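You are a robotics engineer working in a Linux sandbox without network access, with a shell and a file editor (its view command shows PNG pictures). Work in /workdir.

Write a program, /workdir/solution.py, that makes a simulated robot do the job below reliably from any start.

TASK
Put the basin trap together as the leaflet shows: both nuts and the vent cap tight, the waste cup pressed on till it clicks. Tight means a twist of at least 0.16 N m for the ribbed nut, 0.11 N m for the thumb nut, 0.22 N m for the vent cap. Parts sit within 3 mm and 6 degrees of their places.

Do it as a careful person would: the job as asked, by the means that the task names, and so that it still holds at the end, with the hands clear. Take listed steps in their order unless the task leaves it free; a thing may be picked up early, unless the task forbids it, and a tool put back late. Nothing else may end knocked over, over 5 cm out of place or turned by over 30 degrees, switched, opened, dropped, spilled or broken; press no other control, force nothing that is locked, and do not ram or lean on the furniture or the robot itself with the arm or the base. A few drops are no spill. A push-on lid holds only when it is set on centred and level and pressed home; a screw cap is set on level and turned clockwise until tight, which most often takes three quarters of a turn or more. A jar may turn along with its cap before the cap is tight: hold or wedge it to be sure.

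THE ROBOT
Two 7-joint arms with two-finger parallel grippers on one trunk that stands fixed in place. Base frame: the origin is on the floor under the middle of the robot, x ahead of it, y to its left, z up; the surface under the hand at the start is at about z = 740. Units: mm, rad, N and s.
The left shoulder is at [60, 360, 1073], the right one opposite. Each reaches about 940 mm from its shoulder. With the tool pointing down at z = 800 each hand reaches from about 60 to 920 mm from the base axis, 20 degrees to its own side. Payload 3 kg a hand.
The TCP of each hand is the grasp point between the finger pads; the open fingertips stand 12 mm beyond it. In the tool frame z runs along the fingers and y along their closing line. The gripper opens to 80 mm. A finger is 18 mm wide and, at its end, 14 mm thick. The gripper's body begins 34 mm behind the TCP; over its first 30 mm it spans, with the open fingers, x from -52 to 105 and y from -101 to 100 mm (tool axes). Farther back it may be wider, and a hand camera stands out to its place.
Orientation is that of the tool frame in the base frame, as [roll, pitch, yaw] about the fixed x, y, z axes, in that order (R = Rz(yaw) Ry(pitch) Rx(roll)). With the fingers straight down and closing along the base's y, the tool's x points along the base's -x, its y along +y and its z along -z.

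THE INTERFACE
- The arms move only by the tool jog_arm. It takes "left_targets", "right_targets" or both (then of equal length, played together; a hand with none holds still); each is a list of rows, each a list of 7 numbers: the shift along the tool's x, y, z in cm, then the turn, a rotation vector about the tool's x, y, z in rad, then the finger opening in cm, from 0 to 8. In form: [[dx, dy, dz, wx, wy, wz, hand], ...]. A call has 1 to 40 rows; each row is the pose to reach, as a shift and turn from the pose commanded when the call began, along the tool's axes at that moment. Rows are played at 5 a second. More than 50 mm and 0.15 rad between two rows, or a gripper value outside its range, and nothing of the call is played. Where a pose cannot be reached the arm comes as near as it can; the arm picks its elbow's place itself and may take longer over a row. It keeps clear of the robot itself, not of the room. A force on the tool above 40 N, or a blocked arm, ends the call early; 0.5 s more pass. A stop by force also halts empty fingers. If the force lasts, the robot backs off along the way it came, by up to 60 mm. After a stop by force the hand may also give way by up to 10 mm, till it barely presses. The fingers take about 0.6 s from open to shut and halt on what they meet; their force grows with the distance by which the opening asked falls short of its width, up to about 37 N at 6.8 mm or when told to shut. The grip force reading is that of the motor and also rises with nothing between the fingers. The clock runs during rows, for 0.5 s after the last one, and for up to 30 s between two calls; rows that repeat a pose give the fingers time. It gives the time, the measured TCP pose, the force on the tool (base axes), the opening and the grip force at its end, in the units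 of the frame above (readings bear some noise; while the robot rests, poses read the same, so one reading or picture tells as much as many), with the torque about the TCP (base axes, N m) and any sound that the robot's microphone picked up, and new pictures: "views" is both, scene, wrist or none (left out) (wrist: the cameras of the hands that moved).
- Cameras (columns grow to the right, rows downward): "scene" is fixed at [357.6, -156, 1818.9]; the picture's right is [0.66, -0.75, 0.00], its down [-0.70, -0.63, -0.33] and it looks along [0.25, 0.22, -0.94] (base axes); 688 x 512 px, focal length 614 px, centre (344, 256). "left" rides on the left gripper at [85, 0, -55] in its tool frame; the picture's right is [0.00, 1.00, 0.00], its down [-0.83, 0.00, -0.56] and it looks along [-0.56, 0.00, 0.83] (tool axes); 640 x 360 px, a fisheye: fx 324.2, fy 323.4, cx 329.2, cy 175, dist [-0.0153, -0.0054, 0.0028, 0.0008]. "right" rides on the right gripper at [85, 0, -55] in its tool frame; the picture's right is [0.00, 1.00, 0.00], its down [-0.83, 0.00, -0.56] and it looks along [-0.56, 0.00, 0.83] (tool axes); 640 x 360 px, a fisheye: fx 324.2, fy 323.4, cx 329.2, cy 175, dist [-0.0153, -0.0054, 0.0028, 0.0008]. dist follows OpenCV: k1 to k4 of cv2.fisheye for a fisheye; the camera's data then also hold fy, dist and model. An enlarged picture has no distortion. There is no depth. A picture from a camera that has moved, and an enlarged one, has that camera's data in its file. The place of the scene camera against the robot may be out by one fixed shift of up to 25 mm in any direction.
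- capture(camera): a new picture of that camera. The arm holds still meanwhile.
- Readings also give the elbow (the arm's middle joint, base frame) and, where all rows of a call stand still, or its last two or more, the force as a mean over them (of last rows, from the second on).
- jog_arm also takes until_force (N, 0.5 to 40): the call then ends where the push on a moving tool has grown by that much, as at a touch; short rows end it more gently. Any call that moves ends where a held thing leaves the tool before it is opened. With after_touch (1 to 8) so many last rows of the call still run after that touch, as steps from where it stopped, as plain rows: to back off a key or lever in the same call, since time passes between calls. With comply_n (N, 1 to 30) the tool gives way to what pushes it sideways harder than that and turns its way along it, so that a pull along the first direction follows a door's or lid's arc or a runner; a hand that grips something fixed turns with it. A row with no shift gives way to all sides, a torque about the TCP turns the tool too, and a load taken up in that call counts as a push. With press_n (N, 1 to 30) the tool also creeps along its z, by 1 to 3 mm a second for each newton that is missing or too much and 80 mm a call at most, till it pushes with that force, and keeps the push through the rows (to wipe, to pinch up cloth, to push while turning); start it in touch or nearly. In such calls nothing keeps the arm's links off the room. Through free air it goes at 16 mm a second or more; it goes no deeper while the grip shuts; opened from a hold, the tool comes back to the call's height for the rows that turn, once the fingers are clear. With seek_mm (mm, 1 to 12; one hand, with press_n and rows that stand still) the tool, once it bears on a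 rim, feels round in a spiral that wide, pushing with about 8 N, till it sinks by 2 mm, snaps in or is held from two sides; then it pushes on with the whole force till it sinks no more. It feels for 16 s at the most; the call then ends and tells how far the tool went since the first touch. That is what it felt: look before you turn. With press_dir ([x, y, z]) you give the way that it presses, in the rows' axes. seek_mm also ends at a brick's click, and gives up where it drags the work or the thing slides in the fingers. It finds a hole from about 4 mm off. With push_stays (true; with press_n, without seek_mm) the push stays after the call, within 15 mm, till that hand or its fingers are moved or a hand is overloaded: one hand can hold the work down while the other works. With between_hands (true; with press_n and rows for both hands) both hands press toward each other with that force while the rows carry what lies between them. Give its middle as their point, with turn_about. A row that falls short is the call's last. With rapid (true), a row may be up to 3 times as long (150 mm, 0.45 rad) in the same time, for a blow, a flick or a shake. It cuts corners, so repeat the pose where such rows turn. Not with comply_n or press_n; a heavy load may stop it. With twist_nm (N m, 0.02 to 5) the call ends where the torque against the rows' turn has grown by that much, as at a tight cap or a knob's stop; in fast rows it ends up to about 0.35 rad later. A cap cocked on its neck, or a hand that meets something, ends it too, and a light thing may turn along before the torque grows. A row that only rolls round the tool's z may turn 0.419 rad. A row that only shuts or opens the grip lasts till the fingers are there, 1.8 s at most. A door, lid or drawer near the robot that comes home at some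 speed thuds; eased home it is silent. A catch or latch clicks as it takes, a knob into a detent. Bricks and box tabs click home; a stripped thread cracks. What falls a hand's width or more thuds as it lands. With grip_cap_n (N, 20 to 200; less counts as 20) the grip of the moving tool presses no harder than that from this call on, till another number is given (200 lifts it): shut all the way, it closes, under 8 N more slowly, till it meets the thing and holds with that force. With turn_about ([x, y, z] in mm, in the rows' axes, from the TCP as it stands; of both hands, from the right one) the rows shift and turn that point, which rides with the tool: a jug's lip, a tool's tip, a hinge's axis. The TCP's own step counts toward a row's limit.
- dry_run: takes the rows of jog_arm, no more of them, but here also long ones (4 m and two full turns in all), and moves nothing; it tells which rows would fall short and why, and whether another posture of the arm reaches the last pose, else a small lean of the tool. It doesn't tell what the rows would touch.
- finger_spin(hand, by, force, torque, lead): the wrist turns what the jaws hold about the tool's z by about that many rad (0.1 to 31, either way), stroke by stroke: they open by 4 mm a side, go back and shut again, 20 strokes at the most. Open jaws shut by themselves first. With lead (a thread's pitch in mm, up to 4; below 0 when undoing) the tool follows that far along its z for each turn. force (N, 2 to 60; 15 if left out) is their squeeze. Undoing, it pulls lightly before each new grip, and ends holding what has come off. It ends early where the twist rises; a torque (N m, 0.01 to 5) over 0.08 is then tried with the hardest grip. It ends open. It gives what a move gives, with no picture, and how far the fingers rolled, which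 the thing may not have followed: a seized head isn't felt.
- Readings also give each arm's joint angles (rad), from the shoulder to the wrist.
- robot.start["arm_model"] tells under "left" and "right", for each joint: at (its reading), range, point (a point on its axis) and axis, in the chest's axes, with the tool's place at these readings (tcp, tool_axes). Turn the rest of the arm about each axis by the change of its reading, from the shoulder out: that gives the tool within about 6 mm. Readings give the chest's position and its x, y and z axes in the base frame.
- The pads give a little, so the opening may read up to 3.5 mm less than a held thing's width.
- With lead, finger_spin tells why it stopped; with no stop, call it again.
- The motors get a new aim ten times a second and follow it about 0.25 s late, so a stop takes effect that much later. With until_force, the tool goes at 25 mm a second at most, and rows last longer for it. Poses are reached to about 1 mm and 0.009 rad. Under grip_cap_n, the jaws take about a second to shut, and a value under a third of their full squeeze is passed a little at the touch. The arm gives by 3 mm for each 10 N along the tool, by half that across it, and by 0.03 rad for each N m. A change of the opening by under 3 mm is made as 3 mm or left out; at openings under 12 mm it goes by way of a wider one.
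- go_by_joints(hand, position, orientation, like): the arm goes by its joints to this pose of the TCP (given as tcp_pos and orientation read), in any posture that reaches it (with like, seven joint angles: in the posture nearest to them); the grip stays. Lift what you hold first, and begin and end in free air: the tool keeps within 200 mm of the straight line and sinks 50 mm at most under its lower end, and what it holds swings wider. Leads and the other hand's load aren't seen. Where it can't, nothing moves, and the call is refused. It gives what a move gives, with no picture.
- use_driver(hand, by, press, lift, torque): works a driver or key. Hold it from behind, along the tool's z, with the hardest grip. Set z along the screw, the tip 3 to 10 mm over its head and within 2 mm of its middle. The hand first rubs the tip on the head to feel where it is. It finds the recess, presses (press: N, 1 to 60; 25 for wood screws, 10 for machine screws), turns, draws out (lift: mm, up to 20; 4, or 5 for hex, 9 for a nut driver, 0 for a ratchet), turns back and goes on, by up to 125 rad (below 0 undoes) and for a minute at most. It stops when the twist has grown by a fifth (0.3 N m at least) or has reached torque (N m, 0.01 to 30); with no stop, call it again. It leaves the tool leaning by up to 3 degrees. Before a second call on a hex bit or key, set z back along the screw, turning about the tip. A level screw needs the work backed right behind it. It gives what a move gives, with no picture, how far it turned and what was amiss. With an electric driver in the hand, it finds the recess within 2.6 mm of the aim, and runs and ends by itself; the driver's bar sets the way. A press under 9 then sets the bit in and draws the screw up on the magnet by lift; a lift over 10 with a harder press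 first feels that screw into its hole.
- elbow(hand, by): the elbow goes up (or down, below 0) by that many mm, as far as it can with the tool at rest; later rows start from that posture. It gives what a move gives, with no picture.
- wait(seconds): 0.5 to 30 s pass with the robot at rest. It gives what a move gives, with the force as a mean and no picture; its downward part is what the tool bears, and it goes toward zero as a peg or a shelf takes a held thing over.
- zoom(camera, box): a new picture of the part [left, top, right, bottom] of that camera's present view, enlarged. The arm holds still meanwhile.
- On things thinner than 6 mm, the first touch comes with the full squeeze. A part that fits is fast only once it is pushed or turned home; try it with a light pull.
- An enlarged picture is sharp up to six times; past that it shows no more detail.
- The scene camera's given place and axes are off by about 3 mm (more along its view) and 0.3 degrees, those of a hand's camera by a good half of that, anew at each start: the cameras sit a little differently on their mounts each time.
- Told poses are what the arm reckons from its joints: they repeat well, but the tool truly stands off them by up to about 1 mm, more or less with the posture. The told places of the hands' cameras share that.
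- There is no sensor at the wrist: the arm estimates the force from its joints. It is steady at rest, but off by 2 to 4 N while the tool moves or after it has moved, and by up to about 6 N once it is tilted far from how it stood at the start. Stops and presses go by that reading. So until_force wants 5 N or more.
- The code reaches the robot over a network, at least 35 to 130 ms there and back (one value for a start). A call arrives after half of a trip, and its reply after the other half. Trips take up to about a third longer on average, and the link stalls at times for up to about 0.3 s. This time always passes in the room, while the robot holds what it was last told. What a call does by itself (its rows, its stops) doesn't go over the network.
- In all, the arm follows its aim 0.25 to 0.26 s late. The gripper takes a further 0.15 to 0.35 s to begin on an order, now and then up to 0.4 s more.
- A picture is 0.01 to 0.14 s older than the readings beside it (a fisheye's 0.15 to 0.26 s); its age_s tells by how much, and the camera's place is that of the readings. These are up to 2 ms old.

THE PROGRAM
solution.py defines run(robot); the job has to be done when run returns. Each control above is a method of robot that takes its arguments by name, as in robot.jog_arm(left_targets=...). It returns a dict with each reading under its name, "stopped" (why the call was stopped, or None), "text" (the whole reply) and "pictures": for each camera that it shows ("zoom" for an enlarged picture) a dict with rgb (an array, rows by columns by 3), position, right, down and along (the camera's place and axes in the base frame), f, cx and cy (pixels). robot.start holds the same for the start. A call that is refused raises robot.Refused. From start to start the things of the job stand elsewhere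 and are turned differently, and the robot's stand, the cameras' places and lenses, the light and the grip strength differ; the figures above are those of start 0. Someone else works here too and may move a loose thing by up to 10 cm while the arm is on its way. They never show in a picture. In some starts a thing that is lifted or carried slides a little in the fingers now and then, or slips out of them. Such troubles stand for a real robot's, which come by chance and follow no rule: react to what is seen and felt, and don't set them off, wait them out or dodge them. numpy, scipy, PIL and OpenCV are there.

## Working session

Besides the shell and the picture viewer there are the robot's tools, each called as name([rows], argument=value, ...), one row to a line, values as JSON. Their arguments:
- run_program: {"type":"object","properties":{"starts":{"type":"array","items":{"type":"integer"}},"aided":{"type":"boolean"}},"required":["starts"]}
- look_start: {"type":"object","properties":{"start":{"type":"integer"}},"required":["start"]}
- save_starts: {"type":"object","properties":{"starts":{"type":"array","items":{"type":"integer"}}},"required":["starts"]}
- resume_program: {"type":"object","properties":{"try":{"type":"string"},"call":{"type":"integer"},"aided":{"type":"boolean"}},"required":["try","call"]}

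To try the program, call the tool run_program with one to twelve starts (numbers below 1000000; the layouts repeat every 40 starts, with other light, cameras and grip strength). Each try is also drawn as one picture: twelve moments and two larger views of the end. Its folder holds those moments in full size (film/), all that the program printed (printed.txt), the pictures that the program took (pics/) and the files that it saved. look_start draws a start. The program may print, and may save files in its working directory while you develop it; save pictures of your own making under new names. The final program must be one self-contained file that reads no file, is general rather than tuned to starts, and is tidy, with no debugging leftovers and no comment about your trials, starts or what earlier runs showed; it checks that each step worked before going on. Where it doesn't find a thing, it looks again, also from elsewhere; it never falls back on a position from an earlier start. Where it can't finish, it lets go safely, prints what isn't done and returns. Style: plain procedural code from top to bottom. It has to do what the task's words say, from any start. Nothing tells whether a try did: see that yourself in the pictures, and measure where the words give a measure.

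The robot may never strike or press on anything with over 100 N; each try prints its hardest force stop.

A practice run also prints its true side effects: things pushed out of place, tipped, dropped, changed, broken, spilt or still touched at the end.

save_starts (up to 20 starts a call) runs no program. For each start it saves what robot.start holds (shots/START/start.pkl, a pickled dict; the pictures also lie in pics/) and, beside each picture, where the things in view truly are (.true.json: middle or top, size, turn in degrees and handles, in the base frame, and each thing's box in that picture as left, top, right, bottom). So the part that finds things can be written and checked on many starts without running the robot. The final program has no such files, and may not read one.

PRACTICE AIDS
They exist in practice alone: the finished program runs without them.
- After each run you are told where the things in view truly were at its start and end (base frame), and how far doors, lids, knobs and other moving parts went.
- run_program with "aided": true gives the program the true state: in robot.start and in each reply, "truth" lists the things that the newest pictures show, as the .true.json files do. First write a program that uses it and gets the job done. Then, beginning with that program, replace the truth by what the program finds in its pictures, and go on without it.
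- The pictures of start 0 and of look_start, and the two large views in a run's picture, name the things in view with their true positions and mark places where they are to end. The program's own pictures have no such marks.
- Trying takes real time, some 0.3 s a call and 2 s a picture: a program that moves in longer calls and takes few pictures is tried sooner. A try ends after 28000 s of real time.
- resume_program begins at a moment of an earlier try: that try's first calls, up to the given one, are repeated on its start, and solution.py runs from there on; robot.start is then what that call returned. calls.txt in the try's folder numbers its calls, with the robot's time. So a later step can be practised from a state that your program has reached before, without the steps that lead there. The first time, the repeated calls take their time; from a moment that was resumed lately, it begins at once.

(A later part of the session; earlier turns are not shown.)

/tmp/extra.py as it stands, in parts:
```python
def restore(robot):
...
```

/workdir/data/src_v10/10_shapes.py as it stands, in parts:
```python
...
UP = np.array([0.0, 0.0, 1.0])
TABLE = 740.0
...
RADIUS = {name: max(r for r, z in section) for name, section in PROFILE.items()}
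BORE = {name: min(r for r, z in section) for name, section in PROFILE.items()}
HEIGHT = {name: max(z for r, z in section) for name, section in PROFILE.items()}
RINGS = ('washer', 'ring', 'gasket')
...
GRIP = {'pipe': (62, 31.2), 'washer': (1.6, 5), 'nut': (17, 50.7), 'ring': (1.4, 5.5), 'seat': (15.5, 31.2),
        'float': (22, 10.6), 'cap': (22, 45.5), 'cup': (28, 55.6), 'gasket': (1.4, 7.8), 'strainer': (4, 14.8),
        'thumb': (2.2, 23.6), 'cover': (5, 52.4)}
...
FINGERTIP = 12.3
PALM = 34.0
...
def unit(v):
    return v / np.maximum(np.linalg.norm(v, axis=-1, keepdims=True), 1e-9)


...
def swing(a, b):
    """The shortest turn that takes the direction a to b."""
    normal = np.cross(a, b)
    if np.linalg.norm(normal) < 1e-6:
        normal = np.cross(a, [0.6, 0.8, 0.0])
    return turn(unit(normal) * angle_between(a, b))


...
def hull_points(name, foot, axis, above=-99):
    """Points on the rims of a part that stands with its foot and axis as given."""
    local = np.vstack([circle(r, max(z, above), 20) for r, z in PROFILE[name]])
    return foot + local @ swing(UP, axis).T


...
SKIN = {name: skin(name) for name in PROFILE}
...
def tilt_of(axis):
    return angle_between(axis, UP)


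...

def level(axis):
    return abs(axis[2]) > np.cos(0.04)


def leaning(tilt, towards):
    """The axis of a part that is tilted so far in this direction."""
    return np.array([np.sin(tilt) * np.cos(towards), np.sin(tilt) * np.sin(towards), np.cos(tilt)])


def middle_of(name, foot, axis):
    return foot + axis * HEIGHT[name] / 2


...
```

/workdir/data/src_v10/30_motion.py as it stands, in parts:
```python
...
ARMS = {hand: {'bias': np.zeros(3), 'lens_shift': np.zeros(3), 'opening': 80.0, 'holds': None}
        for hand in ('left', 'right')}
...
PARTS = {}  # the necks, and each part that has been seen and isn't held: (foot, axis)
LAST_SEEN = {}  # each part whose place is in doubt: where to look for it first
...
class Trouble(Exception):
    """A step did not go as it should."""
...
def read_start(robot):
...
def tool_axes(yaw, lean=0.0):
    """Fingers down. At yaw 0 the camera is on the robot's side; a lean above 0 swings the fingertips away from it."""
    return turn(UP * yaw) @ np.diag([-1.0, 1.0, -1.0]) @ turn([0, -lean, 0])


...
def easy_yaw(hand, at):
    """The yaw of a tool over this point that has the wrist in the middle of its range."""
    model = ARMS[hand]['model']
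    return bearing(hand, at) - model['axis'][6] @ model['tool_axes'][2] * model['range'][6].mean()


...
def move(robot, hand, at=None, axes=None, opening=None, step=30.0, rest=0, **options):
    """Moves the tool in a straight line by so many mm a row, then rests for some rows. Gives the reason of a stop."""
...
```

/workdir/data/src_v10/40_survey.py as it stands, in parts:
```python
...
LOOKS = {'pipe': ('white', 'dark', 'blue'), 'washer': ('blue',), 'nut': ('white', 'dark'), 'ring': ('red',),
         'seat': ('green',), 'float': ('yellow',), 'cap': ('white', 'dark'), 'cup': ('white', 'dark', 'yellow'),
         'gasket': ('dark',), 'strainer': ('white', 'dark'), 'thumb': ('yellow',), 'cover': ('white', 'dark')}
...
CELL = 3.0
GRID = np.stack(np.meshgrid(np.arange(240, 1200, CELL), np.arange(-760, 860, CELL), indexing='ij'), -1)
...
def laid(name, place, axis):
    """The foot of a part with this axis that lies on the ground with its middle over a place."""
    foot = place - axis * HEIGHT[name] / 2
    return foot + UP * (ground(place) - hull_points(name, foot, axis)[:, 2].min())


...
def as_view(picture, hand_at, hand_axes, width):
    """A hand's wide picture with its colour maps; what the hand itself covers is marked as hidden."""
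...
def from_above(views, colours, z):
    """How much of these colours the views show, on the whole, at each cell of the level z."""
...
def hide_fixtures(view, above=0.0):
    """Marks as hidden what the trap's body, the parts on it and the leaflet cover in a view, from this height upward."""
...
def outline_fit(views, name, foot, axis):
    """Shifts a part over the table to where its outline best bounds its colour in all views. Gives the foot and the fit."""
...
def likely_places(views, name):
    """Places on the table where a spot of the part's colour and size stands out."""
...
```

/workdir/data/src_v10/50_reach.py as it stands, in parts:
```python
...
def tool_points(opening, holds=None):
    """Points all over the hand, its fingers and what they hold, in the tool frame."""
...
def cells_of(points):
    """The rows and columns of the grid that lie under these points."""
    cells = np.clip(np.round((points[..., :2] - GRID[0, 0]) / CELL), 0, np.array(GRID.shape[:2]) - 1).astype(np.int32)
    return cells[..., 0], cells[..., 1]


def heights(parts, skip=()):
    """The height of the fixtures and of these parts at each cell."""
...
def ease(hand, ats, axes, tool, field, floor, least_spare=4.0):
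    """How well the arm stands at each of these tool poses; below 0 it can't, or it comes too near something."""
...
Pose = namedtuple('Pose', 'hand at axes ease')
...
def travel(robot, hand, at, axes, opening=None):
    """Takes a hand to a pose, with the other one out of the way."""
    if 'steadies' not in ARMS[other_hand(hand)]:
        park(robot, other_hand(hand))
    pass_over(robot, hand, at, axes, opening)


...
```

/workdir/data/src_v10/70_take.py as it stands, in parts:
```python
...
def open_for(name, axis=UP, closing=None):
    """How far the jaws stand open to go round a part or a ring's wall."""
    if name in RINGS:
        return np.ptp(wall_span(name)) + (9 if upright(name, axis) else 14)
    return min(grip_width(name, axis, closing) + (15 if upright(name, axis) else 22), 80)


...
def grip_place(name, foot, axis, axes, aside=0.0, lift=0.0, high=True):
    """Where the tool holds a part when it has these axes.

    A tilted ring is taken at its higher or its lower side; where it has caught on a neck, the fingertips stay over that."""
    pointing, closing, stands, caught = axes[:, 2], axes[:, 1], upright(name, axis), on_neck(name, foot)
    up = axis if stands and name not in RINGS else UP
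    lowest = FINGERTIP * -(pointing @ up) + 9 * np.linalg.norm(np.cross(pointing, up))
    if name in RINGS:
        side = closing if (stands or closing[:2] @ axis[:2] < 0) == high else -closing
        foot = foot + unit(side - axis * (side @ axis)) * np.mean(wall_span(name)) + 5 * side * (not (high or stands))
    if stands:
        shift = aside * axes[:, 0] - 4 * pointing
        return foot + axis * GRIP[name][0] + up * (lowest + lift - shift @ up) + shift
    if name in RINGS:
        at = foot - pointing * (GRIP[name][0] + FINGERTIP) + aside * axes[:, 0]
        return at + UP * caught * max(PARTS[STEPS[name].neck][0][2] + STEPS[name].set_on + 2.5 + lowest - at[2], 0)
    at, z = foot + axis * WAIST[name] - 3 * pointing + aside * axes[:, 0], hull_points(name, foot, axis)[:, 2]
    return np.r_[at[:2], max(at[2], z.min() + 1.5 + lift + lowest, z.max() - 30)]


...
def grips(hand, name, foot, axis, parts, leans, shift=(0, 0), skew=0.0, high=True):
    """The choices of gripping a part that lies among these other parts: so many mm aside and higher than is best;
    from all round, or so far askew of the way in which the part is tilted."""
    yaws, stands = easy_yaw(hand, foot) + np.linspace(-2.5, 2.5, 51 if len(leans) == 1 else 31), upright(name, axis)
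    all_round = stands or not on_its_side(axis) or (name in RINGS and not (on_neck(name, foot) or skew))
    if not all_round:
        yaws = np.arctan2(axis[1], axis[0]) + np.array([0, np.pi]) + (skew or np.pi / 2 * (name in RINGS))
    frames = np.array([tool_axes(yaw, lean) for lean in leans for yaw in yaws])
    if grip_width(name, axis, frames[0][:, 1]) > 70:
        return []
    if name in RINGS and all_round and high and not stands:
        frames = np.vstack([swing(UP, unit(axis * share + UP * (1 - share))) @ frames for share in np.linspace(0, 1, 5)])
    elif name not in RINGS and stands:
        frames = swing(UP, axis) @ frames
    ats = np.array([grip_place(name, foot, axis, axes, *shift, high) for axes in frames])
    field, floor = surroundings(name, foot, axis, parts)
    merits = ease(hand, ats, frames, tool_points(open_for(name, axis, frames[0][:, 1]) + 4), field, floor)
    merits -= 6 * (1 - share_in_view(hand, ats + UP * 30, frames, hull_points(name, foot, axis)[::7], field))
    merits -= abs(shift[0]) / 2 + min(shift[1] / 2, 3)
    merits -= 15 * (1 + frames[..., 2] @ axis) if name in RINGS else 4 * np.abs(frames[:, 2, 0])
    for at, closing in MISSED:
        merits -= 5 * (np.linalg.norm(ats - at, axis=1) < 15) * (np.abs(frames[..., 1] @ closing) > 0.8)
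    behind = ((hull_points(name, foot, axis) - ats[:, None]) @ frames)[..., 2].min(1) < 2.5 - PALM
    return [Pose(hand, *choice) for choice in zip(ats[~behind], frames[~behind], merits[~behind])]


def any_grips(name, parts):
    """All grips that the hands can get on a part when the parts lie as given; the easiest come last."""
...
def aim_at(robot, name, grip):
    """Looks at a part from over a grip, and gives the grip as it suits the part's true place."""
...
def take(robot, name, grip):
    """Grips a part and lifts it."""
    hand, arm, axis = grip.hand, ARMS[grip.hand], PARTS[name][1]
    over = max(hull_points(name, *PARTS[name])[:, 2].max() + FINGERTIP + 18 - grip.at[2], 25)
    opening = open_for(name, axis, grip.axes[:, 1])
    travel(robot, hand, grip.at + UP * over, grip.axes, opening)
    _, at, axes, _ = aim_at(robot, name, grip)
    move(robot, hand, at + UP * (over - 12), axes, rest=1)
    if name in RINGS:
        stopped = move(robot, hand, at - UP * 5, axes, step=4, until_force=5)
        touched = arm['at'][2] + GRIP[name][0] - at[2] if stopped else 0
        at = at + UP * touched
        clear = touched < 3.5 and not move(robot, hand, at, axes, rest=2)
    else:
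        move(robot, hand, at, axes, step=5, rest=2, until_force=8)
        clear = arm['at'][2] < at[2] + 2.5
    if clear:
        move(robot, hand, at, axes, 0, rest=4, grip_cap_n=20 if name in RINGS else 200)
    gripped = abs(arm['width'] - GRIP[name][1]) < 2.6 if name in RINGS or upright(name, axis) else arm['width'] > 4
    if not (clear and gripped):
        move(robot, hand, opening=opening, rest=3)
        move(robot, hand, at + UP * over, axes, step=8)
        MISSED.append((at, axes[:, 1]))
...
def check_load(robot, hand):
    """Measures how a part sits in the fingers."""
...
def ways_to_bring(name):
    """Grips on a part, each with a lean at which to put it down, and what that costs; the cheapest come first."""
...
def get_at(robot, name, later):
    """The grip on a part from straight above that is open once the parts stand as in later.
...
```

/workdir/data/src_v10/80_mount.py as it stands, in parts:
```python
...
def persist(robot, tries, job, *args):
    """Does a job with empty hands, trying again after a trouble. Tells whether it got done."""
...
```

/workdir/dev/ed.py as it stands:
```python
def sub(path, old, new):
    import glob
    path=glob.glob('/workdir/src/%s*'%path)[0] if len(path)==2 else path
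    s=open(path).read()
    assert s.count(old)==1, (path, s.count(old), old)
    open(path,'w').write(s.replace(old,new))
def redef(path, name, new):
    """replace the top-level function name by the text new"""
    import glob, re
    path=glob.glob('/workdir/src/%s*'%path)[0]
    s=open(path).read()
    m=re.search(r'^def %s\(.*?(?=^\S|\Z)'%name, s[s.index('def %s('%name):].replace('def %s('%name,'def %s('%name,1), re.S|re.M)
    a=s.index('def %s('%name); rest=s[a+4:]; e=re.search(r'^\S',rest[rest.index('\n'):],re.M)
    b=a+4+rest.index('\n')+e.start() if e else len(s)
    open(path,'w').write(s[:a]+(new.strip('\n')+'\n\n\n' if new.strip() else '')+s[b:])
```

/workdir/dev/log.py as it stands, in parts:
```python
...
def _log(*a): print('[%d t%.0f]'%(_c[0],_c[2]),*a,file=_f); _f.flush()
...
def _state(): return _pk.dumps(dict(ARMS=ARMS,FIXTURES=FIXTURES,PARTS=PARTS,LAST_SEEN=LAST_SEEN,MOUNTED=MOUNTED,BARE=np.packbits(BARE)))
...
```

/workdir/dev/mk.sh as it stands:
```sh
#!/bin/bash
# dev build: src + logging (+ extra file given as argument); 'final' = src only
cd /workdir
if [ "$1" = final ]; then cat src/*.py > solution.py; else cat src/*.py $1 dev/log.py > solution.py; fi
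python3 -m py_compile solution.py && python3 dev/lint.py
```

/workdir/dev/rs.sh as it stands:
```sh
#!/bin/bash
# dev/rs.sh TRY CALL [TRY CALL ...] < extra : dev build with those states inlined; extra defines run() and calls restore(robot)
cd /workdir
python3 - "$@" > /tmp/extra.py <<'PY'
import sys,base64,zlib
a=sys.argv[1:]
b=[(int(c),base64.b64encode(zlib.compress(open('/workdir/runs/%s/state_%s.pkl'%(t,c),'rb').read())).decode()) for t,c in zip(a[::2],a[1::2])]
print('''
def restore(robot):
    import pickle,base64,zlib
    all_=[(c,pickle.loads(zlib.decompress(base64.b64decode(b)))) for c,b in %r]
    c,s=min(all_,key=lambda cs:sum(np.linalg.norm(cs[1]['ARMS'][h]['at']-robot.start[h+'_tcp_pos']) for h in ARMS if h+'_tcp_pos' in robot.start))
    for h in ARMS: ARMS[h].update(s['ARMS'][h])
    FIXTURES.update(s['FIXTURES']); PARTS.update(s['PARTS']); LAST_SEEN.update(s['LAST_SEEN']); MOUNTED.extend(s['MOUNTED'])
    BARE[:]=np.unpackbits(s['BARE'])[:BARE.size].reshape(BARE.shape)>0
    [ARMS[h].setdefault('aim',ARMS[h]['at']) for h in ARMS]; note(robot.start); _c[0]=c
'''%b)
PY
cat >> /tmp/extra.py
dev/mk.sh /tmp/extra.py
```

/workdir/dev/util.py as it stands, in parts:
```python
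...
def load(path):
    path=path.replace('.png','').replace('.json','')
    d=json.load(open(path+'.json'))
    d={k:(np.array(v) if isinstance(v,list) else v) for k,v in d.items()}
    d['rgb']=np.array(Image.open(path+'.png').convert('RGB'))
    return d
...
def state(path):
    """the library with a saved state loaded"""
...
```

```bash
cd /workdir; sed -n 152,235p src/40_survey.py; ls runs/071_start725 | grep -E "view_.*jpg|fit_1[34].*jpg|state" | tr '\n' ' '; grep -n "FIT.*examine" runs/071_start725/log.txt | awk '{print $1,$2,$4}' | awk '{a[$1" "$2]=a[$1" "$2]" "$3} END{for(k in a)print k,a[k]}' | cut -d: -f2- | sort | awk '{k=$1; if(k!=p)printf "\n%s",k; printf " %s",$3; p=k}'
```

```text
def outline_fit(views, name, foot, axis):
    """Shifts a part over the table to where its outline best bounds its colour in all views. Gives the foot and the fit."""
    rings = foot + SKIN[name] @ swing(UP, axis).T
    middle = middle_of(name, foot, axis)
    shifts = np.array([(x, y, 0) for x in range(-14, 15) for y in range(-14, 15)], float)
    total, count = np.zeros(len(shifts)), 0.15
    for view in views:
        pixels = project(view, rings)
        low, high = pixels.min((0, 1)).astype(int) - 4, pixels.max((0, 1)).astype(int) + 6
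        if (low < -20).any() or (high > [660, 380]).any():
            continue
        shape = np.zeros((high - low)[::-1], np.uint8)
        cv2.polylines(shape, np.round((pixels - low) * 16).astype(np.int32), True, 1, shift=4)
        shape = cv2.morphologyEx(shape, cv2.MORPH_CLOSE, np.ones((2, 2), np.uint8), anchor=(0, 0))
        inner = (shape - 0.2 * cv2.erode(shape, np.ones((7, 7), np.uint8))).astype(np.float32)
        outer = (cv2.dilate(shape, np.ones((7, 7), np.uint8)) - shape).astype(np.float32)
        size, centre = tuple(int(n) for n in high - low + 60), tuple(float(c) for c in (low + high - 1) / 2)
        seen = cv2.getRectSubPix(1 - view['hidden'].astype(np.float32), size, centre)
        seen[:max(0, 30 - low[1])] = 0
        colour = seen * cv2.getRectSubPix(sum(view['colours'][c] for c in LOOKS[name]), size, centre)
        sums = [cv2.matchTemplate(m, band / band.sum(), cv2.TM_CCORR) for band in (inner, outer) for m in (colour, seen)]
        u, v = np.clip(project(view, middle + shifts) - project(view, middle) + 30.5, 0, 60).astype(int).T
        inside, inside_seen, outside, outside_seen = (s[v, u] for s in sums)
        weight = (inside_seen * outside_seen) * unit(view['position'] - middle)[2] ** 2
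        total += weight * (inside / (inside_seen + 0.01) - outside / (outside_seen + 0.01))
        count = count + weight
    best = np.argmax(total / count)
    return foot + shifts[best], float((total / count)[best])


def likely_places(views, name):
    """Places on the table where a spot of the part's colour and size stands out."""
    r = np.hypot(*np.mgrid[-16:17, -16:17]) * CELL
    spot = (r <= RADIUS[name]) & (r >= (BORE[name] if name in RINGS else 0))
    halo = (r <= RADIUS[name] + 15) & ~spot
    spots = cv2.filter2D(from_above(views, LOOKS[name], TABLE + 18), -1, spot / spot.sum() - halo / halo.sum())
    on_table = cv2.GaussianBlur(from_above(views, ('table', 'wood'), TABLE), (0, 0), 35 / CELL) > 0.25
    peaks = np.flatnonzero((spots == cv2.dilate(spots, np.ones((11, 11), np.uint8))) & (spots > 0.08) & on_table)
    places = [GRID.reshape(-1, 2)[k] for k in peaks[np.argsort(-spots.ravel()[peaks])][:14]]
    return [np.r_[place, ground(np.r_[place, 0])] for place in places]


def find_parts(views, names):
    """Shares the spots in the views out among these parts. Gives foot, axis and fit of each part that gets one."""
    places, found = [], {}
    for row, name in enumerate(names):
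        for place in likely_places(views, name):
            foot, fit = outline_fit(views, name, place, UP)
            column = next((k for k, other in enumerate(places) if np.linalg.norm((other - foot)[:2]) < 19), len(places))
            if name in PARTS and fit > 0.3 and np.linalg.norm(PARTS[name][0] - foot) < 12:
                fit += 0.15
            if fit > 0.3 and fit > found.get((row, column), (0, 0, 0))[2]:
                found[row, column] = foot, UP, fit
                places += [foot] * (column == len(places))
    fits = np.zeros((len(names), len(places)))
    for key, (foot, axis, fit) in found.items():
        fits[key] = fit
    chosen = {names[key[0]]: found[key] for key in zip(*linear_sum_assignment(-fits ** 2)) if key in found}
    return {name: (foot, axis, fit) for name, (foot, axis, fit) in chosen.items()
            if all(np.linalg.norm(foot - other) > 19 or fit >= other_fit for other, _, other_fit in chosen.values())}


def likely_poses(views, name):
    """For each spot of the views that may be this part, standing or fallen, its poses there; the likeliest come first."""
    axes = [leaning(tilt, towards) for tilt in ((0, 0.5, 1) if name in RINGS else set(RESTS[name]))
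            for towards in (np.radians(np.arange(0, 360, 30)) if np.sin(tilt) > 0.1 else [0])]
    others = [middle_of(other, *PARTS[other]) for other in STEPS if other in PARTS and other not in LAST_SEEN]
    spots = []
    for place in likely_places(views, name):
        if all(np.linalg.norm((place - other)[:2]) > 19 for other in others):
            poses = []
            for axis in axes:
                foot, fit = outline_fit(views, name, laid(name, place, axis), axis)
                foot, fit = outline_fit(views, name, foot, axis) if fit > 0.2 else (foot, fit)
                if all(np.linalg.norm((middle_of(name, foot, axis) - other)[:2]) > 19 for other in others):
                    poses.append((foot, axis, fit))
            spots.append(sorted(poses, key=lambda pose: -pose[2]))
    return sorted((poses for poses in spots if poses and poses[0][2] > 0.25), key=lambda poses: -poses[0][2])


fit_130_ring.jpg fit_131_ring.jpg fit_132_ring.jpg fit_133_ring.jpg fit_134_ring.jpg fit_135_ring.jpg fit_136_ring.jpg fit_137_ring.jpg fit_138_ring.jpg fit_139_ring.jpg state_101.pkl state_135.pkl state_144.pkl state_177.pkl state_210.pkl state_228.pkl state_237.pkl state_262.pkl state_287.pkl state_312.pkl state_52.pkl state_70.pkl state_92.pkl view_001.jpg view_002.jpg view_003.jpg view_004.jpg view_005.jpg view_006.jpg view_007.jpg view_008.jpg view_009.jpg view_010.jpg view_011.jpg view_012.jpg view_013.jpg view_014.jpg view_015.jpg view_016.jpg view_017.jpg view_018.jpg view_019.jpg view_020.jpg view_021.jpg view_022.jpg view_023.jpg view_024.jpg view_025.jpg view_026.jpg view_027.jpg view_028.jpg view_029.jpg view_030.jpg view_031.jpg view_032.jpg view_033.jpg view_034.jpg view_035.jpg view_036.jpg view_037.jpg view_038.jpg view_039.jpg view_040.jpg view_041.jpg view_042.jpg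 view_043.jpg view_044.jpg view_045.jpg view_046.jpg view_047.jpg view_048.jpg view_049.jpg view_050.jpg view_051.jpg view_052.jpg view_053.jpg view_054.jpg view_055.jpg view_056.jpg view_057.jpg view_058.jpg view_059.jpg view_060.jpg view_061.jpg view_062.jpg view_063.jpg view_064.jpg view_065.jpg view_066.jpg view_067.jpg view_068.jpg view_069.jpg view_070.jpg view_071.jpg view_072.jpg view_073.jpg view_074.jpg view_075.jpg view_076.jpg view_077.jpg view_078.jpg view_079.jpg view_080.jpg 
[110 21 22 23 24 25 26
[146 33 34 35 36 37 38 39 40 41 42 43 44 45 46 47 48
[150 49 50 51 52 53 54 55 56 57 58 59 60 61 62 63 64
[180 65 66 67 68 69 70 71 72 73 74 75 76 77 78 79 80
[184 81 82 83 84 85 86 87 88 89 90 91 92 93 94 95 96
[213 100 101 102 103 104 105 106 107 108 109 110 111 112 97 98 99
[217 113 114 115 116 117 118 119 120 121 122 123 124 125 126 127 128
[228 129 130 131 132 133 134 135 136 137 138
```

View /workdir/runs/071_start725/fit_139_ring.jpg

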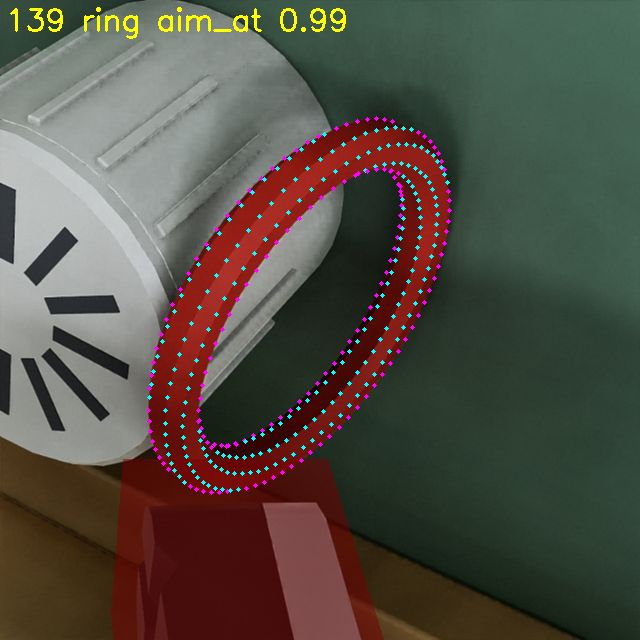

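```bash
cd /workdir; cat dev/t_ring_see.py | head -30; cat > dev/t_725.py <<'E'
import sys; sys.path.insert(0,'dev')
import util,numpy as np,pickle,cv2
L=util.state('071_start725/state_144.pkl'); globals().update(L)
def views_of(run,ks):
    V=[]
    for k in ks:
        p,at,axes,w=pickle.load(open('runs/%s/view_%03d.pkl'%(run,k),'rb')); p['rgb']=cv2.imdecode(p['rgb'],1)
        V.append(as_view(p,at,axes,w))
    for v in V: hide_fixtures(v)
    return V
if __name__=='__main__':
  for ks in ((9,10,11),range(12,20),(20,21,22),range(23,31),(31,32,33),(34,35,36),range(37,45),(45,46,47),range(48,56)):
    V=views_of('071_start725',ks)
    r = np.hypot(*np.mgrid[-16:17, -16:17]) * CELL; name='ring'
    spot = (r <= RADIUS[name]) & (r >= BORE[name]); halo = (r <= RADIUS[name] + 15) & ~spot
    m=from_above(V, LOOKS[name], TABLE + 18); s=cv2.filter2D(m, -1, spot / spot.sum() - halo / halo.sum())
    near=np.linalg.norm(GRID-[485,153],axis=-1)<35
    out=[]
    for tilt in (0,0.5,1,1.35):
        best=max((outline_fit(V,name,laid(name,np.array([485,153,740.]),leaning(tilt,a)),leaning(tilt,a))[1],round(np.degrees(a))) for a in np.radians(np.arange(0,360,30)))
        out.append('%.2f@%d'%best)
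    print(list(ks)[0],'red max %.2f sum %.1f spot %.3f elsewhere %.3f red else %.2f'%(m[near].max(),m[near].sum(),s[near].max(),s[~near].max(),m[~near].max()),[p[:2] for p in likely_places(V,name)],out)
E
python3 dev/t_725.py; python3 - <<'E'
import sys; sys.path.insert(0,'dev')
import util,numpy as np
L=util.state('071_start725/state_228.pkl'); globals().update(L)
f,a=PARTS['ring']; print(f,a)
for g in any_grips('ring',PARTS)[::-1][:25]: print(g.hand,round(g.ease,1),(g.at-middle_of('ring',f,a)).round(),'axis in tool',a@g.axes,'point',g.axes[:,2])
E
```

```text
"""replay ring 'examine' pictures of saved runs with the look-alike pass"""
import sys,pickle,glob,time; sys.path.insert(0,'dev')
import util,cv2,numpy as np
L=util.lib(); globals().update(L); np.set_printoptions(suppress=True,precision=1,linewidth=200)
for d in sys.argv[1:]:
  for run in sorted(glob.glob('runs/'+d)):
    groups={}
    for f in sorted(glob.glob(run+'/fit_*.pkl')):
        if f.split('_')[-1][:-4] not in RINGS: continue
        x=pickle.load(open(f,'rb'))
        if x['who']=='examine' and x['foot'][2]<800 and x['true']: groups.setdefault(tuple(x['pic']['position'].round(2)),[]).append(x)
    for g in list(groups.values())[:5]:
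        x=g[0]; p=x['pic']; p['rgb']=cv2.imdecode(p['rgb'],1); p['hidden']=cv2.imdecode(p['hidden'],0); n=x['name']
        best=max((Fit(*y['out']) for y in g),key=lambda f:f.support); t=time.time()
        new=[fit_part(p,n,f,a,5,12,0.2,-99) for f,a in look_alikes(n,best,p['position'])]
        s=lambda f:'%s t%d %.2f/%d'%(middle_of(n,f.foot,f.axis)-x['true']['centre'],np.degrees(tilt_of(f.axis)),f.share,f.support)
        print(run[5:],n,'true tilt',x['true']['tilt'],'| old',s(best),'| same',s(new[0]),'| mirror',s(new[1]),'%.1fs'%(time.time()-t),flush=True)
9 red max 0.01 sum 0.4 spot 0.004 elsewhere 0.734 red else 0.92 [array([699., 530.]), array([726., 506.]), array([672., 557.]), array([672., 503.]), array([663., 524.]), array([729., 554.]), array([735., 527.]), array([696., 491.]), array([696., 569.])] ['0.00@330', '0.00@240', '0.00@210', '0.00@210']
12 red max 0.99 sum 70.2 spot 0.205 elsewhere 0.062 red else 0.30 [array([483., 143.]), array([486., 167.])] ['0.16@330', '0.20@120', '0.27@90', '0.72@90']
20 red max 0.94 sum 31.8 spot 0.192 elsewhere 0.080 red else 0.23 [array([483., 146.]), array([483., 185.])] ['0.11@330', '0.18@60', '0.45@90', '0.31@90']
23 red max 0.98 sum 60.8 spot 0.165 elsewhere 0.054 red else 0.26 [array([486., 143.])] ['0.14@330', '0.23@120', '0.28@90', '0.66@90']
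31 red max 0.67 sum 58.4 spot 0.191 elsewhere 0.059 red else 0.33 [array([486., 155.])] ['0.14@330', '0.23@30', '0.19@90', '0.29@90']
34 red max 0.98 sum 50.8 spot 0.206 elsewhere 0.052 red else 0.27 [array([483., 140.]), array([489., 173.])] ['0.09@330', '0.14@240', '0.22@90', '0.66@90']
37 red max 0.97 sum 65.1 spot 0.186 elsewhere 0.054 red else 0.26 [array([486., 137.])] ['0.11@330', '0.19@150', '0.26@90', '0.67@90']
45 red max 0.70 sum 52.7 spot 0.197 elsewhere 0.059 red else 0.28 [array([486., 152.])] ['0.10@330', '0.23@30', '0.17@90', '0.30@90']
48 red max 0.99 sum 74.3 spot 0.205 elsewhere 0.056 red else 0.28 [array([483., 137.]), array([486., 161.])] ['0.13@330', '0.23@90', '0.29@90', '0.73@90']
[483.85 152.69 762.32] [0.07 0.97 0.24]
left 18.4 [-11.   3.  27.] axis in tool [ 0.04  0.58 -0.81] point [ 0.14 -0.67 -0.73]
left 18.3 [-13.   3.  26.] axis in tool [-0.12  0.58 -0.8 ] point [ 0.32 -0.69 -0.65]
left 18.0 [-7.  2. 29.] axis in tool [-0.06  0.61 -0.79] point [ 0.15 -0.64 -0.75]
left 17.9 [-4.  2. 29.] axis in tool [ 0.1   0.61 -0.79] point [-0.04 -0.61 -0.79]
left 17.7 [ 0.  1. 30.] axis in tool [ 0.    0.62 -0.79] point [-0.04 -0.61 -0.79]
left 17.7 [11.  1. 27.] axis in tool [-0.04  0.58 -0.81] point [-0.23 -0.64 -0.73]
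left 17.6 [ 7.  1. 29.] axis in tool [ 0.06  0.61 -0.79] point [-0.24 -0.61 -0.75]
left 17.6 [-9.  2. 28.] axis in tool [-0.21  0.61 -0.77] point [ 0.34 -0.65 -0.69]
left 17.5 [ 4.  1. 29.] axis in tool [-0.1   0.61 -0.79] point [-0.04 -0.61 -0.79]
left 17.5 [-3.  1. 29.] axis in tool [-0.16  0.62 -0.77] point [ 0.15 -0.62 -0.77]
left 17.5 [ 3.  1. 29.] axis in tool [ 0.16  0.62 -0.77] point [-0.24 -0.59 -0.77]
left 17.3 [ 8.  1. 28.] axis in tool [-0.2   0.58 -0.79] point [-0.04 -0.61 -0.79]
left 17.0 [ 2.  1. 29.] axis in tool [-0.26  0.61 -0.75] point [ 0.15 -0.59 -0.79]
left 16.8 [-5.  1. 29.] axis in tool [-0.31  0.62 -0.73] point [ 0.35 -0.59 -0.72]
right 16.7 [-7.  1. 29.] axis in tool [ 0.27 -0.61 -0.74] point [ 0.35 -0.62 -0.71]
right 16.7 [-11.   3.  27.] axis in tool [ 0.17 -0.6  -0.78] point [ 0.33 -0.67 -0.67]
right 16.3 [-14.   4.  25.] axis in tool [ 0.08 -0.57 -0.82] point [ 0.31 -0.71 -0.63]
right 16.0 [-8.  2. 28.] axis in tool [-0.25  0.61 -0.75] point [ 0.34 -0.62 -0.7 ]
right 15.7 [-24.   8.  14.] axis in tool [-0.11 -0.53 -0.84] point [ 0.39 -0.77 -0.51]
right 15.4 [-11.   3.  27.] axis in tool [-0.16  0.6  -0.79] point [ 0.33 -0.67 -0.66]
right 15.3 [-1.  1. 29.] axis in tool [-0.2   0.61 -0.76] point [ 0.16 -0.61 -0.78]
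right 14.9 [-5.  2. 29.] axis in tool [-0.1   0.61 -0.78] point [ 0.15 -0.63 -0.76]
right 14.4 [-15.   4.  25.] axis in tool [-0.07  0.56 -0.83] point [ 0.3  -0.72 -0.63]
right 14.4 [-9.  2. 28.] axis in tool [ 0.   0.6 -0.8] point [ 0.15 -0.66 -0.74]
left 13.7 [-7. -3. 31.] axis in tool [ 0.14  0.85 -0.51] point [-0.02 -0.29 -0.96]
```

```bash
cd /workdir; cat dev/x_lean.py; cat dev/t_rmc.py | head -40; cat dev/seg.sh
```

```text
# practice harness: rings and the strainer are let go over the board's edge and taken up again
_rng=np.random.default_rng()
def fetch(robot,name):
    grip=get_at(robot,name,{}); take(robot,name,grip); hand=grip.hand; arm=ARMS[hand]
    move(robot,hand,arm['at']+UP*30,rest=3); check_load(robot,hand)
def lean_it(robot,name,y):
    hand=next(h for h in ARMS if ARMS[h]['holds']); arm=ARMS[hand]
    place=placed('board',[-30-RADIUS[name]*_rng.uniform(0.15,0.7),y,24])
    axes=swing(load_pose(hand)[1],UP)@arm['axes']
    travel(robot,hand,place-axes@arm['holds']['foot'],axes)
    arm['holds']=None; move(robot,hand,opening=arm['width']+14,rest=6); move(robot,hand,arm['at']+UP*40)
    LAST_SEEN[name]=place; _log('DROPPED',name)
def run(robot):
    read_start(robot)
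    if persist(robot,3,survey) and persist(robot,3,calibrate,'left') and persist(robot,3,calibrate,'right'):
        for name in ('washer','ring','gasket'):
            y=((PARTS[name][0]-FIXTURES['board'][0])@turn(UP*FIXTURES['board'][1]))[1]
            ok=persist(robot,2,fetch,name)
            for k in range(3 if name=='washer' else 1):
                if not ok: break
                try: lean_it(robot,name,y)
                except Trouble as t: _log('no lean',t); break
                n=_c[0]; open('state_%d.pkl'%n,'wb').write(_state()); ok=persist(robot,4,fetch,name); t=_T.get(name,(0,{}))
                _log('RESULT',name,ok,'calls',_c[0]-n,t[1].get('centre'),t[1].get('tilt'))
    persist(robot,2,park,'left')
"""offline Monte Carlo of rings that lean on things: python3 dev/t_rmc.py N layout..."""
import sys,io,contextlib; sys.path.insert(0,'dev')
from t_grip import *
def put(robot,d):
    a=ARMS[d.hand]; h,a['holds']=a['holds'],None; n=h['name']; ax=d.axes@h['axis']; mid=middle_of(n,d.at+d.axes@h['foot'],ax)
    PARTS[n]=np.r_[mid[:2],740],UP; print('-> %s %d]'%(mid[:2].round(),np.degrees(tilt_of(ax))),end=' ')
L['put_down']=put
def true_height(p):
    h=np.full(p.shape[:-1],740.)
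    for nm,blocks in (('trap',[((-50,50),(-110,110),12),((-31,31),(-50,50),59),((-20,20),(-66,66),122)]),('board',[((-30,30),(-145,145),11),((-8,8),(-145,145),17)])):
        m,yaw=FIXTURES[nm]; q=(p-m)@turn(UP*yaw)
        for x,y,z in blocks: h=np.where((q[...,0]>x[0])&(q[...,0]<x[1])&(q[...,1]>y[0])&(q[...,1]<y[1]),np.maximum(h,740+z),h)
    return h
ROOM=os.environ.get("ROOM")
AX=[UP]+[leaning(t,a) for t in np.radians(np.arange(3,85,3)) for a in np.radians(np.arange(0,360,15))]
def rest(n,p):
    loc=SKIN[n][::3].reshape(-1,3)-UP*HEIGHT[n]/2
    pts=np.array([loc@swing(UP,a).T for a in AX]); z=(true_height(pts+p)-pts[...,2]).max(1); k=z.argmin()
    return np.r_[p[:2],z[k]]-AX[k]*HEIGHT[n]/2,AX[k]
def samples(N,i,rng):
    setup(i)
    with contextlib.redirect_stdout(io.StringIO()):
        for cur in STEPS: make_handy(None,cur)
    for cur in STEPS:
        keep=dict(PARTS); fx=dict(FIXTURES); pushed=list(PUSHED)
        for k in range(N if cur in RINGS else 0):
            others=[v[0] for n,v in PARTS.items() if n in STEPS and n!=cur and n not in MOUNTED]
            while True:
                s=rng.uniform(0,1.1); p=keep[cur][0]*(1-s)+home_of(cur)*s+rng.normal(0,45,3); p[2]=0
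                if min(np.linalg.norm((p-o)[:2]) for o in others)<55: continue
                foot,ax=rest(cur,p)
                if foot[2]<775: break
            PARTS[cur]=foot,ax
            yield cur
            PARTS.clear(); PARTS.update(keep); FIXTURES.update(fx); PUSHED[:]=pushed
        PARTS[cur]=home_of(cur),UP; MOUNTED.append(cur)
    MOUNTED.clear()
if __name__=='__main__':
  tot=bad=tilted=0; fails=[]
  for i in map(int,sys.argv[2:]):
#!/bin/bash
# dev/seg.sh RUN PART [lines] : harness log from the drop to the result
awk "/DROPPED $2/{f=1} f{print} /RESULT $2/{if(f)exit}" /workdir/runs/$1/log.txt | grep -v 'FIT.*examine\|raise_elbow\|<park\|  -> [a-z]*\[\|== mount\|== search\|TROUBLE in search' | sed 's/jog_arm<//; s/array//g; s/F \[[^]]*\]//; s/d(tool).*up /up /' | cut -c1-150 | head -${3:-14}
```

```bash
cd /workdir; cat > /tmp/e.py <<'E'
import sys; sys.path.insert(0,'dev')
from ed import *
sub('40','((0, 0.5, 1) if name in RINGS','((0, 0.5, 1, 1.35) if name in RINGS')
sub('10','''def level(axis):''','''def on_edge(name, axis):
    return name in RINGS and tilt_of(axis) > 1


def level(axis):''')
sub('70','''    A tilted ring is taken at its higher or its lower side; where it has caught on a neck, the fingertips stay over that."""''',
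'''    A tilted ring is taken at its higher or its lower side, and deeper if it stands on its edge;
    where it has caught on a neck, the fingertips stay over that."""''')
sub('70',"at = foot - pointing * (GRIP[name][0] + FINGERTIP) + aside * axes[:, 0]","at = foot - pointing * (GRIP[name][0] + FINGERTIP - 3 * on_edge(name, axis)) + aside * axes[:, 0]")
sub('70','''    behind = ((hull_points(name, foot, axis) - ats[:, None]) @ frames)[..., 2].min(1) < 2.5 - PALM
    return [Pose(hand, *choice) for choice in zip(ats[~behind], frames[~behind], merits[~behind])]''',
'''    fits = ((hull_points(name, foot, axis) - ats[:, None]) @ frames)[..., 2].min(1) > 2.5 - PALM
    if on_edge(name, axis):
        fits &= np.abs(frames[..., 1] @ axis) < 0.8
    return [Pose(hand, *choice) for choice in zip(ats[fits], frames[fits], merits[fits])]''')
sub('70','''    """Grips a part and lifts it."""
    hand, arm, axis = grip.hand, ARMS[grip.hand], PARTS[name][1]
    over = max(hull_points(name, *PARTS[name])[:, 2].max() + FINGERTIP + 18 - grip.at[2], 25)
    opening = open_for(name, axis, grip.axes[:, 1])
    travel(robot, hand, grip.at + UP * over, grip.axes, opening)
    _, at, axes, _ = aim_at(robot, name, grip)
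    move(robot, hand, at + UP * (over - 12), axes, rest=1)
    if name in RINGS:
        stopped = move(robot, hand, at - UP * 5, axes, step=4, until_force=5)
        touched = arm['at'][2] + GRIP[name][0] - at[2] if stopped else 0
        at = at + UP * touched
        clear = touched < 3.5 and not move(robot, hand, at, axes, rest=2)
    else:
''','''    """Grips a part and lifts it. The hand comes from above, but along its fingers into a ring that stands on its edge."""
    hand, arm, axis = grip.hand, ARMS[grip.hand], PARTS[name][1]
    over = max(hull_points(name, *PARTS[name])[:, 2].max() + FINGERTIP + 18 - grip.at[2], 25)
    opening, back = open_for(name, axis, grip.axes[:, 1]), -grip.axes[:, 2] if on_edge(name, axis) else UP
    aside = 15 * back * [1, 1, 0]
    travel(robot, hand, grip.at + aside + UP * over, grip.axes, opening)
    _, at, axes, _ = aim_at(robot, name, grip)
    move(robot, hand, at + aside + UP * (over - 12), axes, rest=1)
    if on_edge(name, axis):
        move(robot, hand, at + 15 * back, axes, step=5, until_force=6)
    if name in RINGS:
        stopped = move(robot, hand, at - 5 * back, axes, step=4, until_force=5)
        touched = (arm['at'] - at) @ back + GRIP[name][0] if stopped else 0
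        at = at + back * touched
        clear = touched < 3.5 and not move(robot, hand, at, axes, rest=2)
    else:
''')
E
python3 /tmp/e.py
cat > dev/x_edge.py <<'E'
# practice harness: rings are propped steeply against other parts and taken up again
_rng=np.random.default_rng()
def fetch(robot,name):
    grip=get_at(robot,name,{}); take(robot,name,grip); hand=grip.hand; arm=ARMS[hand]
    move(robot,hand,arm['at']+UP*30,rest=3); check_load(robot,hand)
def prop(robot,name):
    hand=next(h for h in ARMS if ARMS[h]['holds']); arm=ARMS[hand]; H=arm['holds']; opts=[]
    for other in _rng.permutation(['cap','cup','pipe','nut','cap','seat']):
        if other not in PARTS or other in LAST_SEEN: continue
        tilt=_rng.uniform(1.15,1.4); c=PARTS[other][0]; field=heights(PARTS,[other])
        for yaw in _rng.permutation(easy_yaw(hand,c)+np.linspace(-2.4,2.4,25)):
            axes=tool_axes(yaw,-tilt); a=axes@H['axis']; h=unit(a*[1,1,0])
            pts=(SKIN[name].reshape(-1,3)@swing(UP,a).T); z=TABLE+1-pts[:,2].min()
            for d in np.arange(5,70,0.5):
                foot=np.r_[(c+h*d)[:2],z]; q=foot+pts-c
                rr=np.interp(q[:,2],[0,HEIGHT[other],HEIGHT[other]+1],[RADIUS[other],RADIUS[other],0]) if other!='cup' else np.where(q[:,2]<35,20.4,np.where(q[:,2]<40,28.3,np.where(q[:,2]<45,20.4,3)))
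                if (np.hypot(q[:,0],q[:,1])>rr+1.5).all(): break
            at=foot-axes@H['foot']
            e=ease(hand,np.array([at,at-30*axes[:,2],at+UP*70]),np.array([axes]*3),tool_points(20),field,TABLE).min()
            if e>=0 and field[cells_of(foot+pts)].max()<=TABLE: opts=[other,at,axes,foot,tilt]; break
        if opts: break
    if not opts: raise Trouble('no place')
    other,at,axes,foot,tilt=opts
    travel(robot,hand,at+UP*70-10*axes[:,2],axes); move(robot,hand,at-10*axes[:,2]+UP*3,axes,step=8); move(robot,hand,at,axes,step=3,rest=2)
    arm['holds']=None; move(robot,hand,opening=10,rest=5); move(robot,hand,opening=16,rest=5); move(robot,hand,at-25*axes[:,2],axes,step=3); move(robot,hand,arm['at']+UP*90)
    LAST_SEEN[name]=foot; _log('DROPPED',name,'on',other,foot,'tilt %.0f'%np.degrees(tilt))
def run(robot):
    read_start(robot)
    if persist(robot,3,survey) and persist(robot,3,calibrate,'left') and persist(robot,3,calibrate,'right'):
        for name in _rng.permutation(RINGS).tolist():
            if not persist(robot,2,fetch,name): continue
            try: prop(robot,name)
            except Trouble as t: _log('no prop',t); continue
            n=_c[0]; open('state_%d.pkl'%n,'wb').write(_state()); ok=persist(robot,5,fetch,name); t=_T.get(name,(0,{}))
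            _log('RESULT',name,ok,'calls',_c[0]-n,t[1].get('centre'),t[1].get('tilt'))
    persist(robot,2,park,'left')
E
python3 - <<'E'
import sys; sys.path.insert(0,'dev')
import util,numpy as np
L=util.state('071_start725/state_228.pkl'); globals().update(L)
f,a=PARTS['ring']; print(f,a)
for g in any_grips('ring',PARTS)[::-1][:8]: print(g.hand,round(g.ease,1),(g.at-middle_of('ring',f,a)).round(),'axis in tool',a@g.axes,'point',g.axes[:,2])
print([(round(c,1),g.hand,(a@g.axes).round(2),round(l,2)) for c,g,h,l in ways_to_bring('ring')[:4]])
E
dev/rs.sh 071_start725 144 <<'E'
def run(robot):
    restore(robot); persist(robot,5,mount,'ring')
E
```

```text
[483.85 152.69 762.32] [0.07 0.97 0.24]
right 15.0 [-5. -0. 27.] axis in tool [-0.1   0.61 -0.78] point [ 0.15 -0.63 -0.76]
right 13.0 [ 2. -1. 27.] axis in tool [-0.04  0.61 -0.79] point [-0.04 -0.61 -0.79]
[(np.float64(-7.0), 'right', array([-0.1 ,  0.61, -0.78]), np.float64(0.1)), (np.float64(-6.3), 'right', array([-0.1 ,  0.61, -0.78]), np.float64(0.2)), (np.float64(-5.9), 'right', array([-0.04,  0.61, -0.79]), np.float64(-0.0)), (np.float64(-5.8), 'right', array([-0.04,  0.61, -0.79]), np.float64(0.1))]
unused: []
longest line 5872
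```

resume_program(try="071_start725", call=144, aided=true)

```text
start 725: the program ran to its end; ended at 582 s after 68 calls; force stops 0; side effects: none; picture: runs/072_start725/film.png
truly, at the start (base frame, mm): inlet pipe middle [428.0, 331.0, 782.0], turned -29.0 degrees; blue washer middle [646.0, 294.0, 761.0], turned -103.0 degrees; red ring middle [700.0, 528.0, 759.0], turned -103.0 degrees; valve seat middle [523.0, -215.0, 752.0], turned -81.0 degrees; valve float middle [699.0, 91.0, 756.0], turned -38.0 degrees; black gasket middle [664.0, 370.0, 760.0], turned -103.0 degrees; strainer middle [683.0, 453.0, 762.0], turned -103.0 degrees; drain cover middle [539.0, -64.0, 751.0], turned 60.0 degrees; ribbed nut middle [515.0, 282.0, 753.0], turned -27.0 degrees; vent cap middle [484.0, 126.0, 761.0], turned 84.0 degrees; waste cup middle [641.0, 650.0, 774.0], turned 142.0 degrees; thumb nut middle [617.0, -255.0, 746.0], turned -89.0 degrees; ribbed board middle [673.0, 409.0, 748.0], turned -103.0 degrees
truly, at the end (base frame, mm): 
Trouble: no hand gets at the red ring.
```

```bash
cd /workdir; grep -v "FIT.*examine" runs/072_start725/log.txt | cut -c1-220 | head -70; dev/mk.sh dev/x_edge.py
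```

```text
[144 t0] == mount ring
[144 t0] == search ring
[158 t446] raise_elbow<travel elbow l [ 667.6   80.3 1099.3] w 79.9 F [-0.2  2.9 -0.3] {'by': 200} ['left hand out of reach, approached as far as the arm can: row 1']
[159 t446]   -> seat[524, -210, 740]0.86 float[700, 94, 740]0.92 cap[486, 128, 740]0.85 cup[644, 661, 740]0.62 gasket[666, 374, 757]0.67 strainer[686, 458, 757]0.76 thumb[618, -251, 740]0.89 cover[540, -61, 740]0.94
[161 t454]   -> (array([483.85, 152.53, 762.32]), array([0.07, 0.97, 0.24]))
[161 t454] == bring ring
[161 t454]   -> False
[161 t454] == bring cap
[161 t454]   -> False
[161 t454] !! TROUBLE in mount no hand gets at the red ring
[161 t454] == mount ring
[161 t454] == search ring
[168 t485]   -> seat[524, -210, 740]0.87 float[701, 93, 740]0.87 cap[485, 128, 740]0.85 cup[646, 663, 740]0.71 gasket[666, 373, 757]0.66 strainer[685, 456, 757]0.75 thumb[618, -251, 740]0.79 cover[540, -62, 740]0.89
[170 t491]   -> (array([483.97, 152.68, 762.32]), array([0.07, 0.97, 0.24]))
[170 t491] == bring ring
[174 t520] raise_elbow<travel elbow r [481.7 163.  816.6] w 20.8 F [-0.8  0.6  0.6] {'by': 200} ['right hand out of reach, approached as far as the arm can: row 1']
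[175 t520]   FIT 53 aim_at ring [483.37 152.66 761.01] d(tool) [0.9 0.7 0.9] tilt [-5.6 35.2] up 76 share 0.99 sup 85 col 0.89  true [485.0, 155.0, 762.0] tilt 104
[176 t522] take<bring  r [475.7 163.8 803.7] w 20.8 F [-0.6  0.9  0.5]  
[177 t523] take<bring  r [476.4 163.6 801.3] w 20.8 F [-0.1  0.9  0.3] {'until_force': 6} 
[178 t524] take<bring  r [479.1 151.7 785.8] w 20.8 F [0.7 0.8 0.1] {'until_force': 5} 
[179 t526] take<bring  r [478.6 154.5 789.5] w 20.8 F [ 0.9  1.7 -0.2]  
[180 t528] take<bring  r [478.5 154.5 789.7] w 5.4 F [0.5 1.6 0. ]  
[181 t529] take<bring  r [478.8 154.9 814.8] w 5.4 F [ 0.   0.4 -0.5]  
[184 t539] raise_elbow<travel elbow r [440.9  42.9 774.7] w 5.4 F [ 0.6 -0.2  1.5] {'by': 200} ['right hand out of reach, approached as far as the arm can: row 1']
[185 t541] put_down<bring  r [440.8  43.5 753. ] w 5.4 F [ 1.2 -1.6 -0.5] {'until_force': 6} ['TOUCH']
[186 t543] loosen<let_go  r [440.8  43.5 753. ] w 9.2 F [ 0.9 -1.7 -0.7]  
[187 t544] loosen<let_go  r [440.9  43.4 753. ] w 9.2 F [ 0.7 -1.4 -0.9] {'until_force': 6} ['TOUCH']
[188 t546] let_go<put_down  r [440.8  43.5 753. ] w 17.0 F [ 0.6 -1.5 -0.9]  
[189 t548] let_go<put_down  r [440.6  42.7 777.7] w 17.0 F [ 0.6 -1.2 -0.6]  
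[189 t548]   -> True
[192 t551]   FIT 54 aim_at ring [419.84  49.74 738.93] d(tool) [0.6 0.5 1.1] tilt [ 0. -0.] up 0 share 0.99 sup 77 col 0.93 
[193 t553] take<mount  r [400.9  45.9 766.4] w 17.0 F [ 0.6  0.3 -0.1]  
[194 t555] take<mount  r [400.9  46.1 752.1] w 17.0 F [ 0.5 -1.1  0.5] {'until_force': 5} ['TOUCH']
[195 t556] take<mount  r [400.9  46.1 753.2] w 17.0 F [ 0.2 -1.1  0.5]  
[196 t558] take<mount  r [400.9  46.1 753.2] w 5.4 F [ 0.2 -1.2  0.4]  
[197 t560] take<mount  r [400.5  47.1 778.8] w 5.4 F [-0.5 -0.8  0.3]  
[200 t564]   FIT 55 check_load ring [589.07  76.46 923.19] d(tool) [ 0.4 -0.1  0.8] tilt [0.1 0.1] up 6 share 0.98 sup 49 col 0.76  true [591.0, 75.0, 926.0] tilt 174
[201 t564]   FIT 56 set_on vent [588.72  75.94 885.43] d(tool) [-0.6  0.1 -0.4] tilt [0.1 6.4] up 0 share 0.93 sup 54  
[202 t567] set_on<mount  r [574.1  77.  906. ] w 5.4 F [1.2 0.3 0.4]  
[203 t568] set_on<mount  r [573.8  77.4 901.5] w 5.4 F [1.3 0.1 0.6]  
[204 t570] set_on<mount  r [571.2  77.2 901.4] w 5.4 F [2.4 0.3 0.3]  
[205 t571] set_on<mount  r [571.   77.3 899.1] w 5.4 F [2.  0.1 0.5] {'until_force': 6} ['TOUCH']
[206 t572] set_on<mount  r [570.   77.3 898.4] w 5.4 F [-0.3 -0.6  1. ]  
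[207 t574] loosen<let_go  r [570.1  77.2 898.4] w 8.9 F [ 0.6 -0.1  0.2]  
[208 t576] loosen<let_go  r [570.3  76.7 898.6] w 8.9 F [-0.1  0.4  0.2]  
[209 t578] let_go<set_on  r [569.6  77.7 898.4] w 17.0 F [0.1 0.1 0.1]  
[210 t580] let_go<set_on  r [569.8  77.7 933.2] w 17.0 F [ 0.9 -0.4  0.2]  
[210 t580] == in_place ring
[212 t582]   FIT 57 in_place ring [588.08  76.25 867.17] d(tool) [-0.8  0.7 -0.2] tilt [ 0.  -0.5] up 0 share 0.86 sup 39 col 0.88 
[212 t582]   FIT 58 in_place ring [588.08  76.21 867.17] d(tool) [-0.8  0.7 -0.2] tilt [-0.1 -0.4] up 0 share 0.86 sup 39 col 0.88 
[212 t582]   -> True
[212 t582] END mounted 4 real 151 s cpu 63 s
unused: []
longest line 200
```

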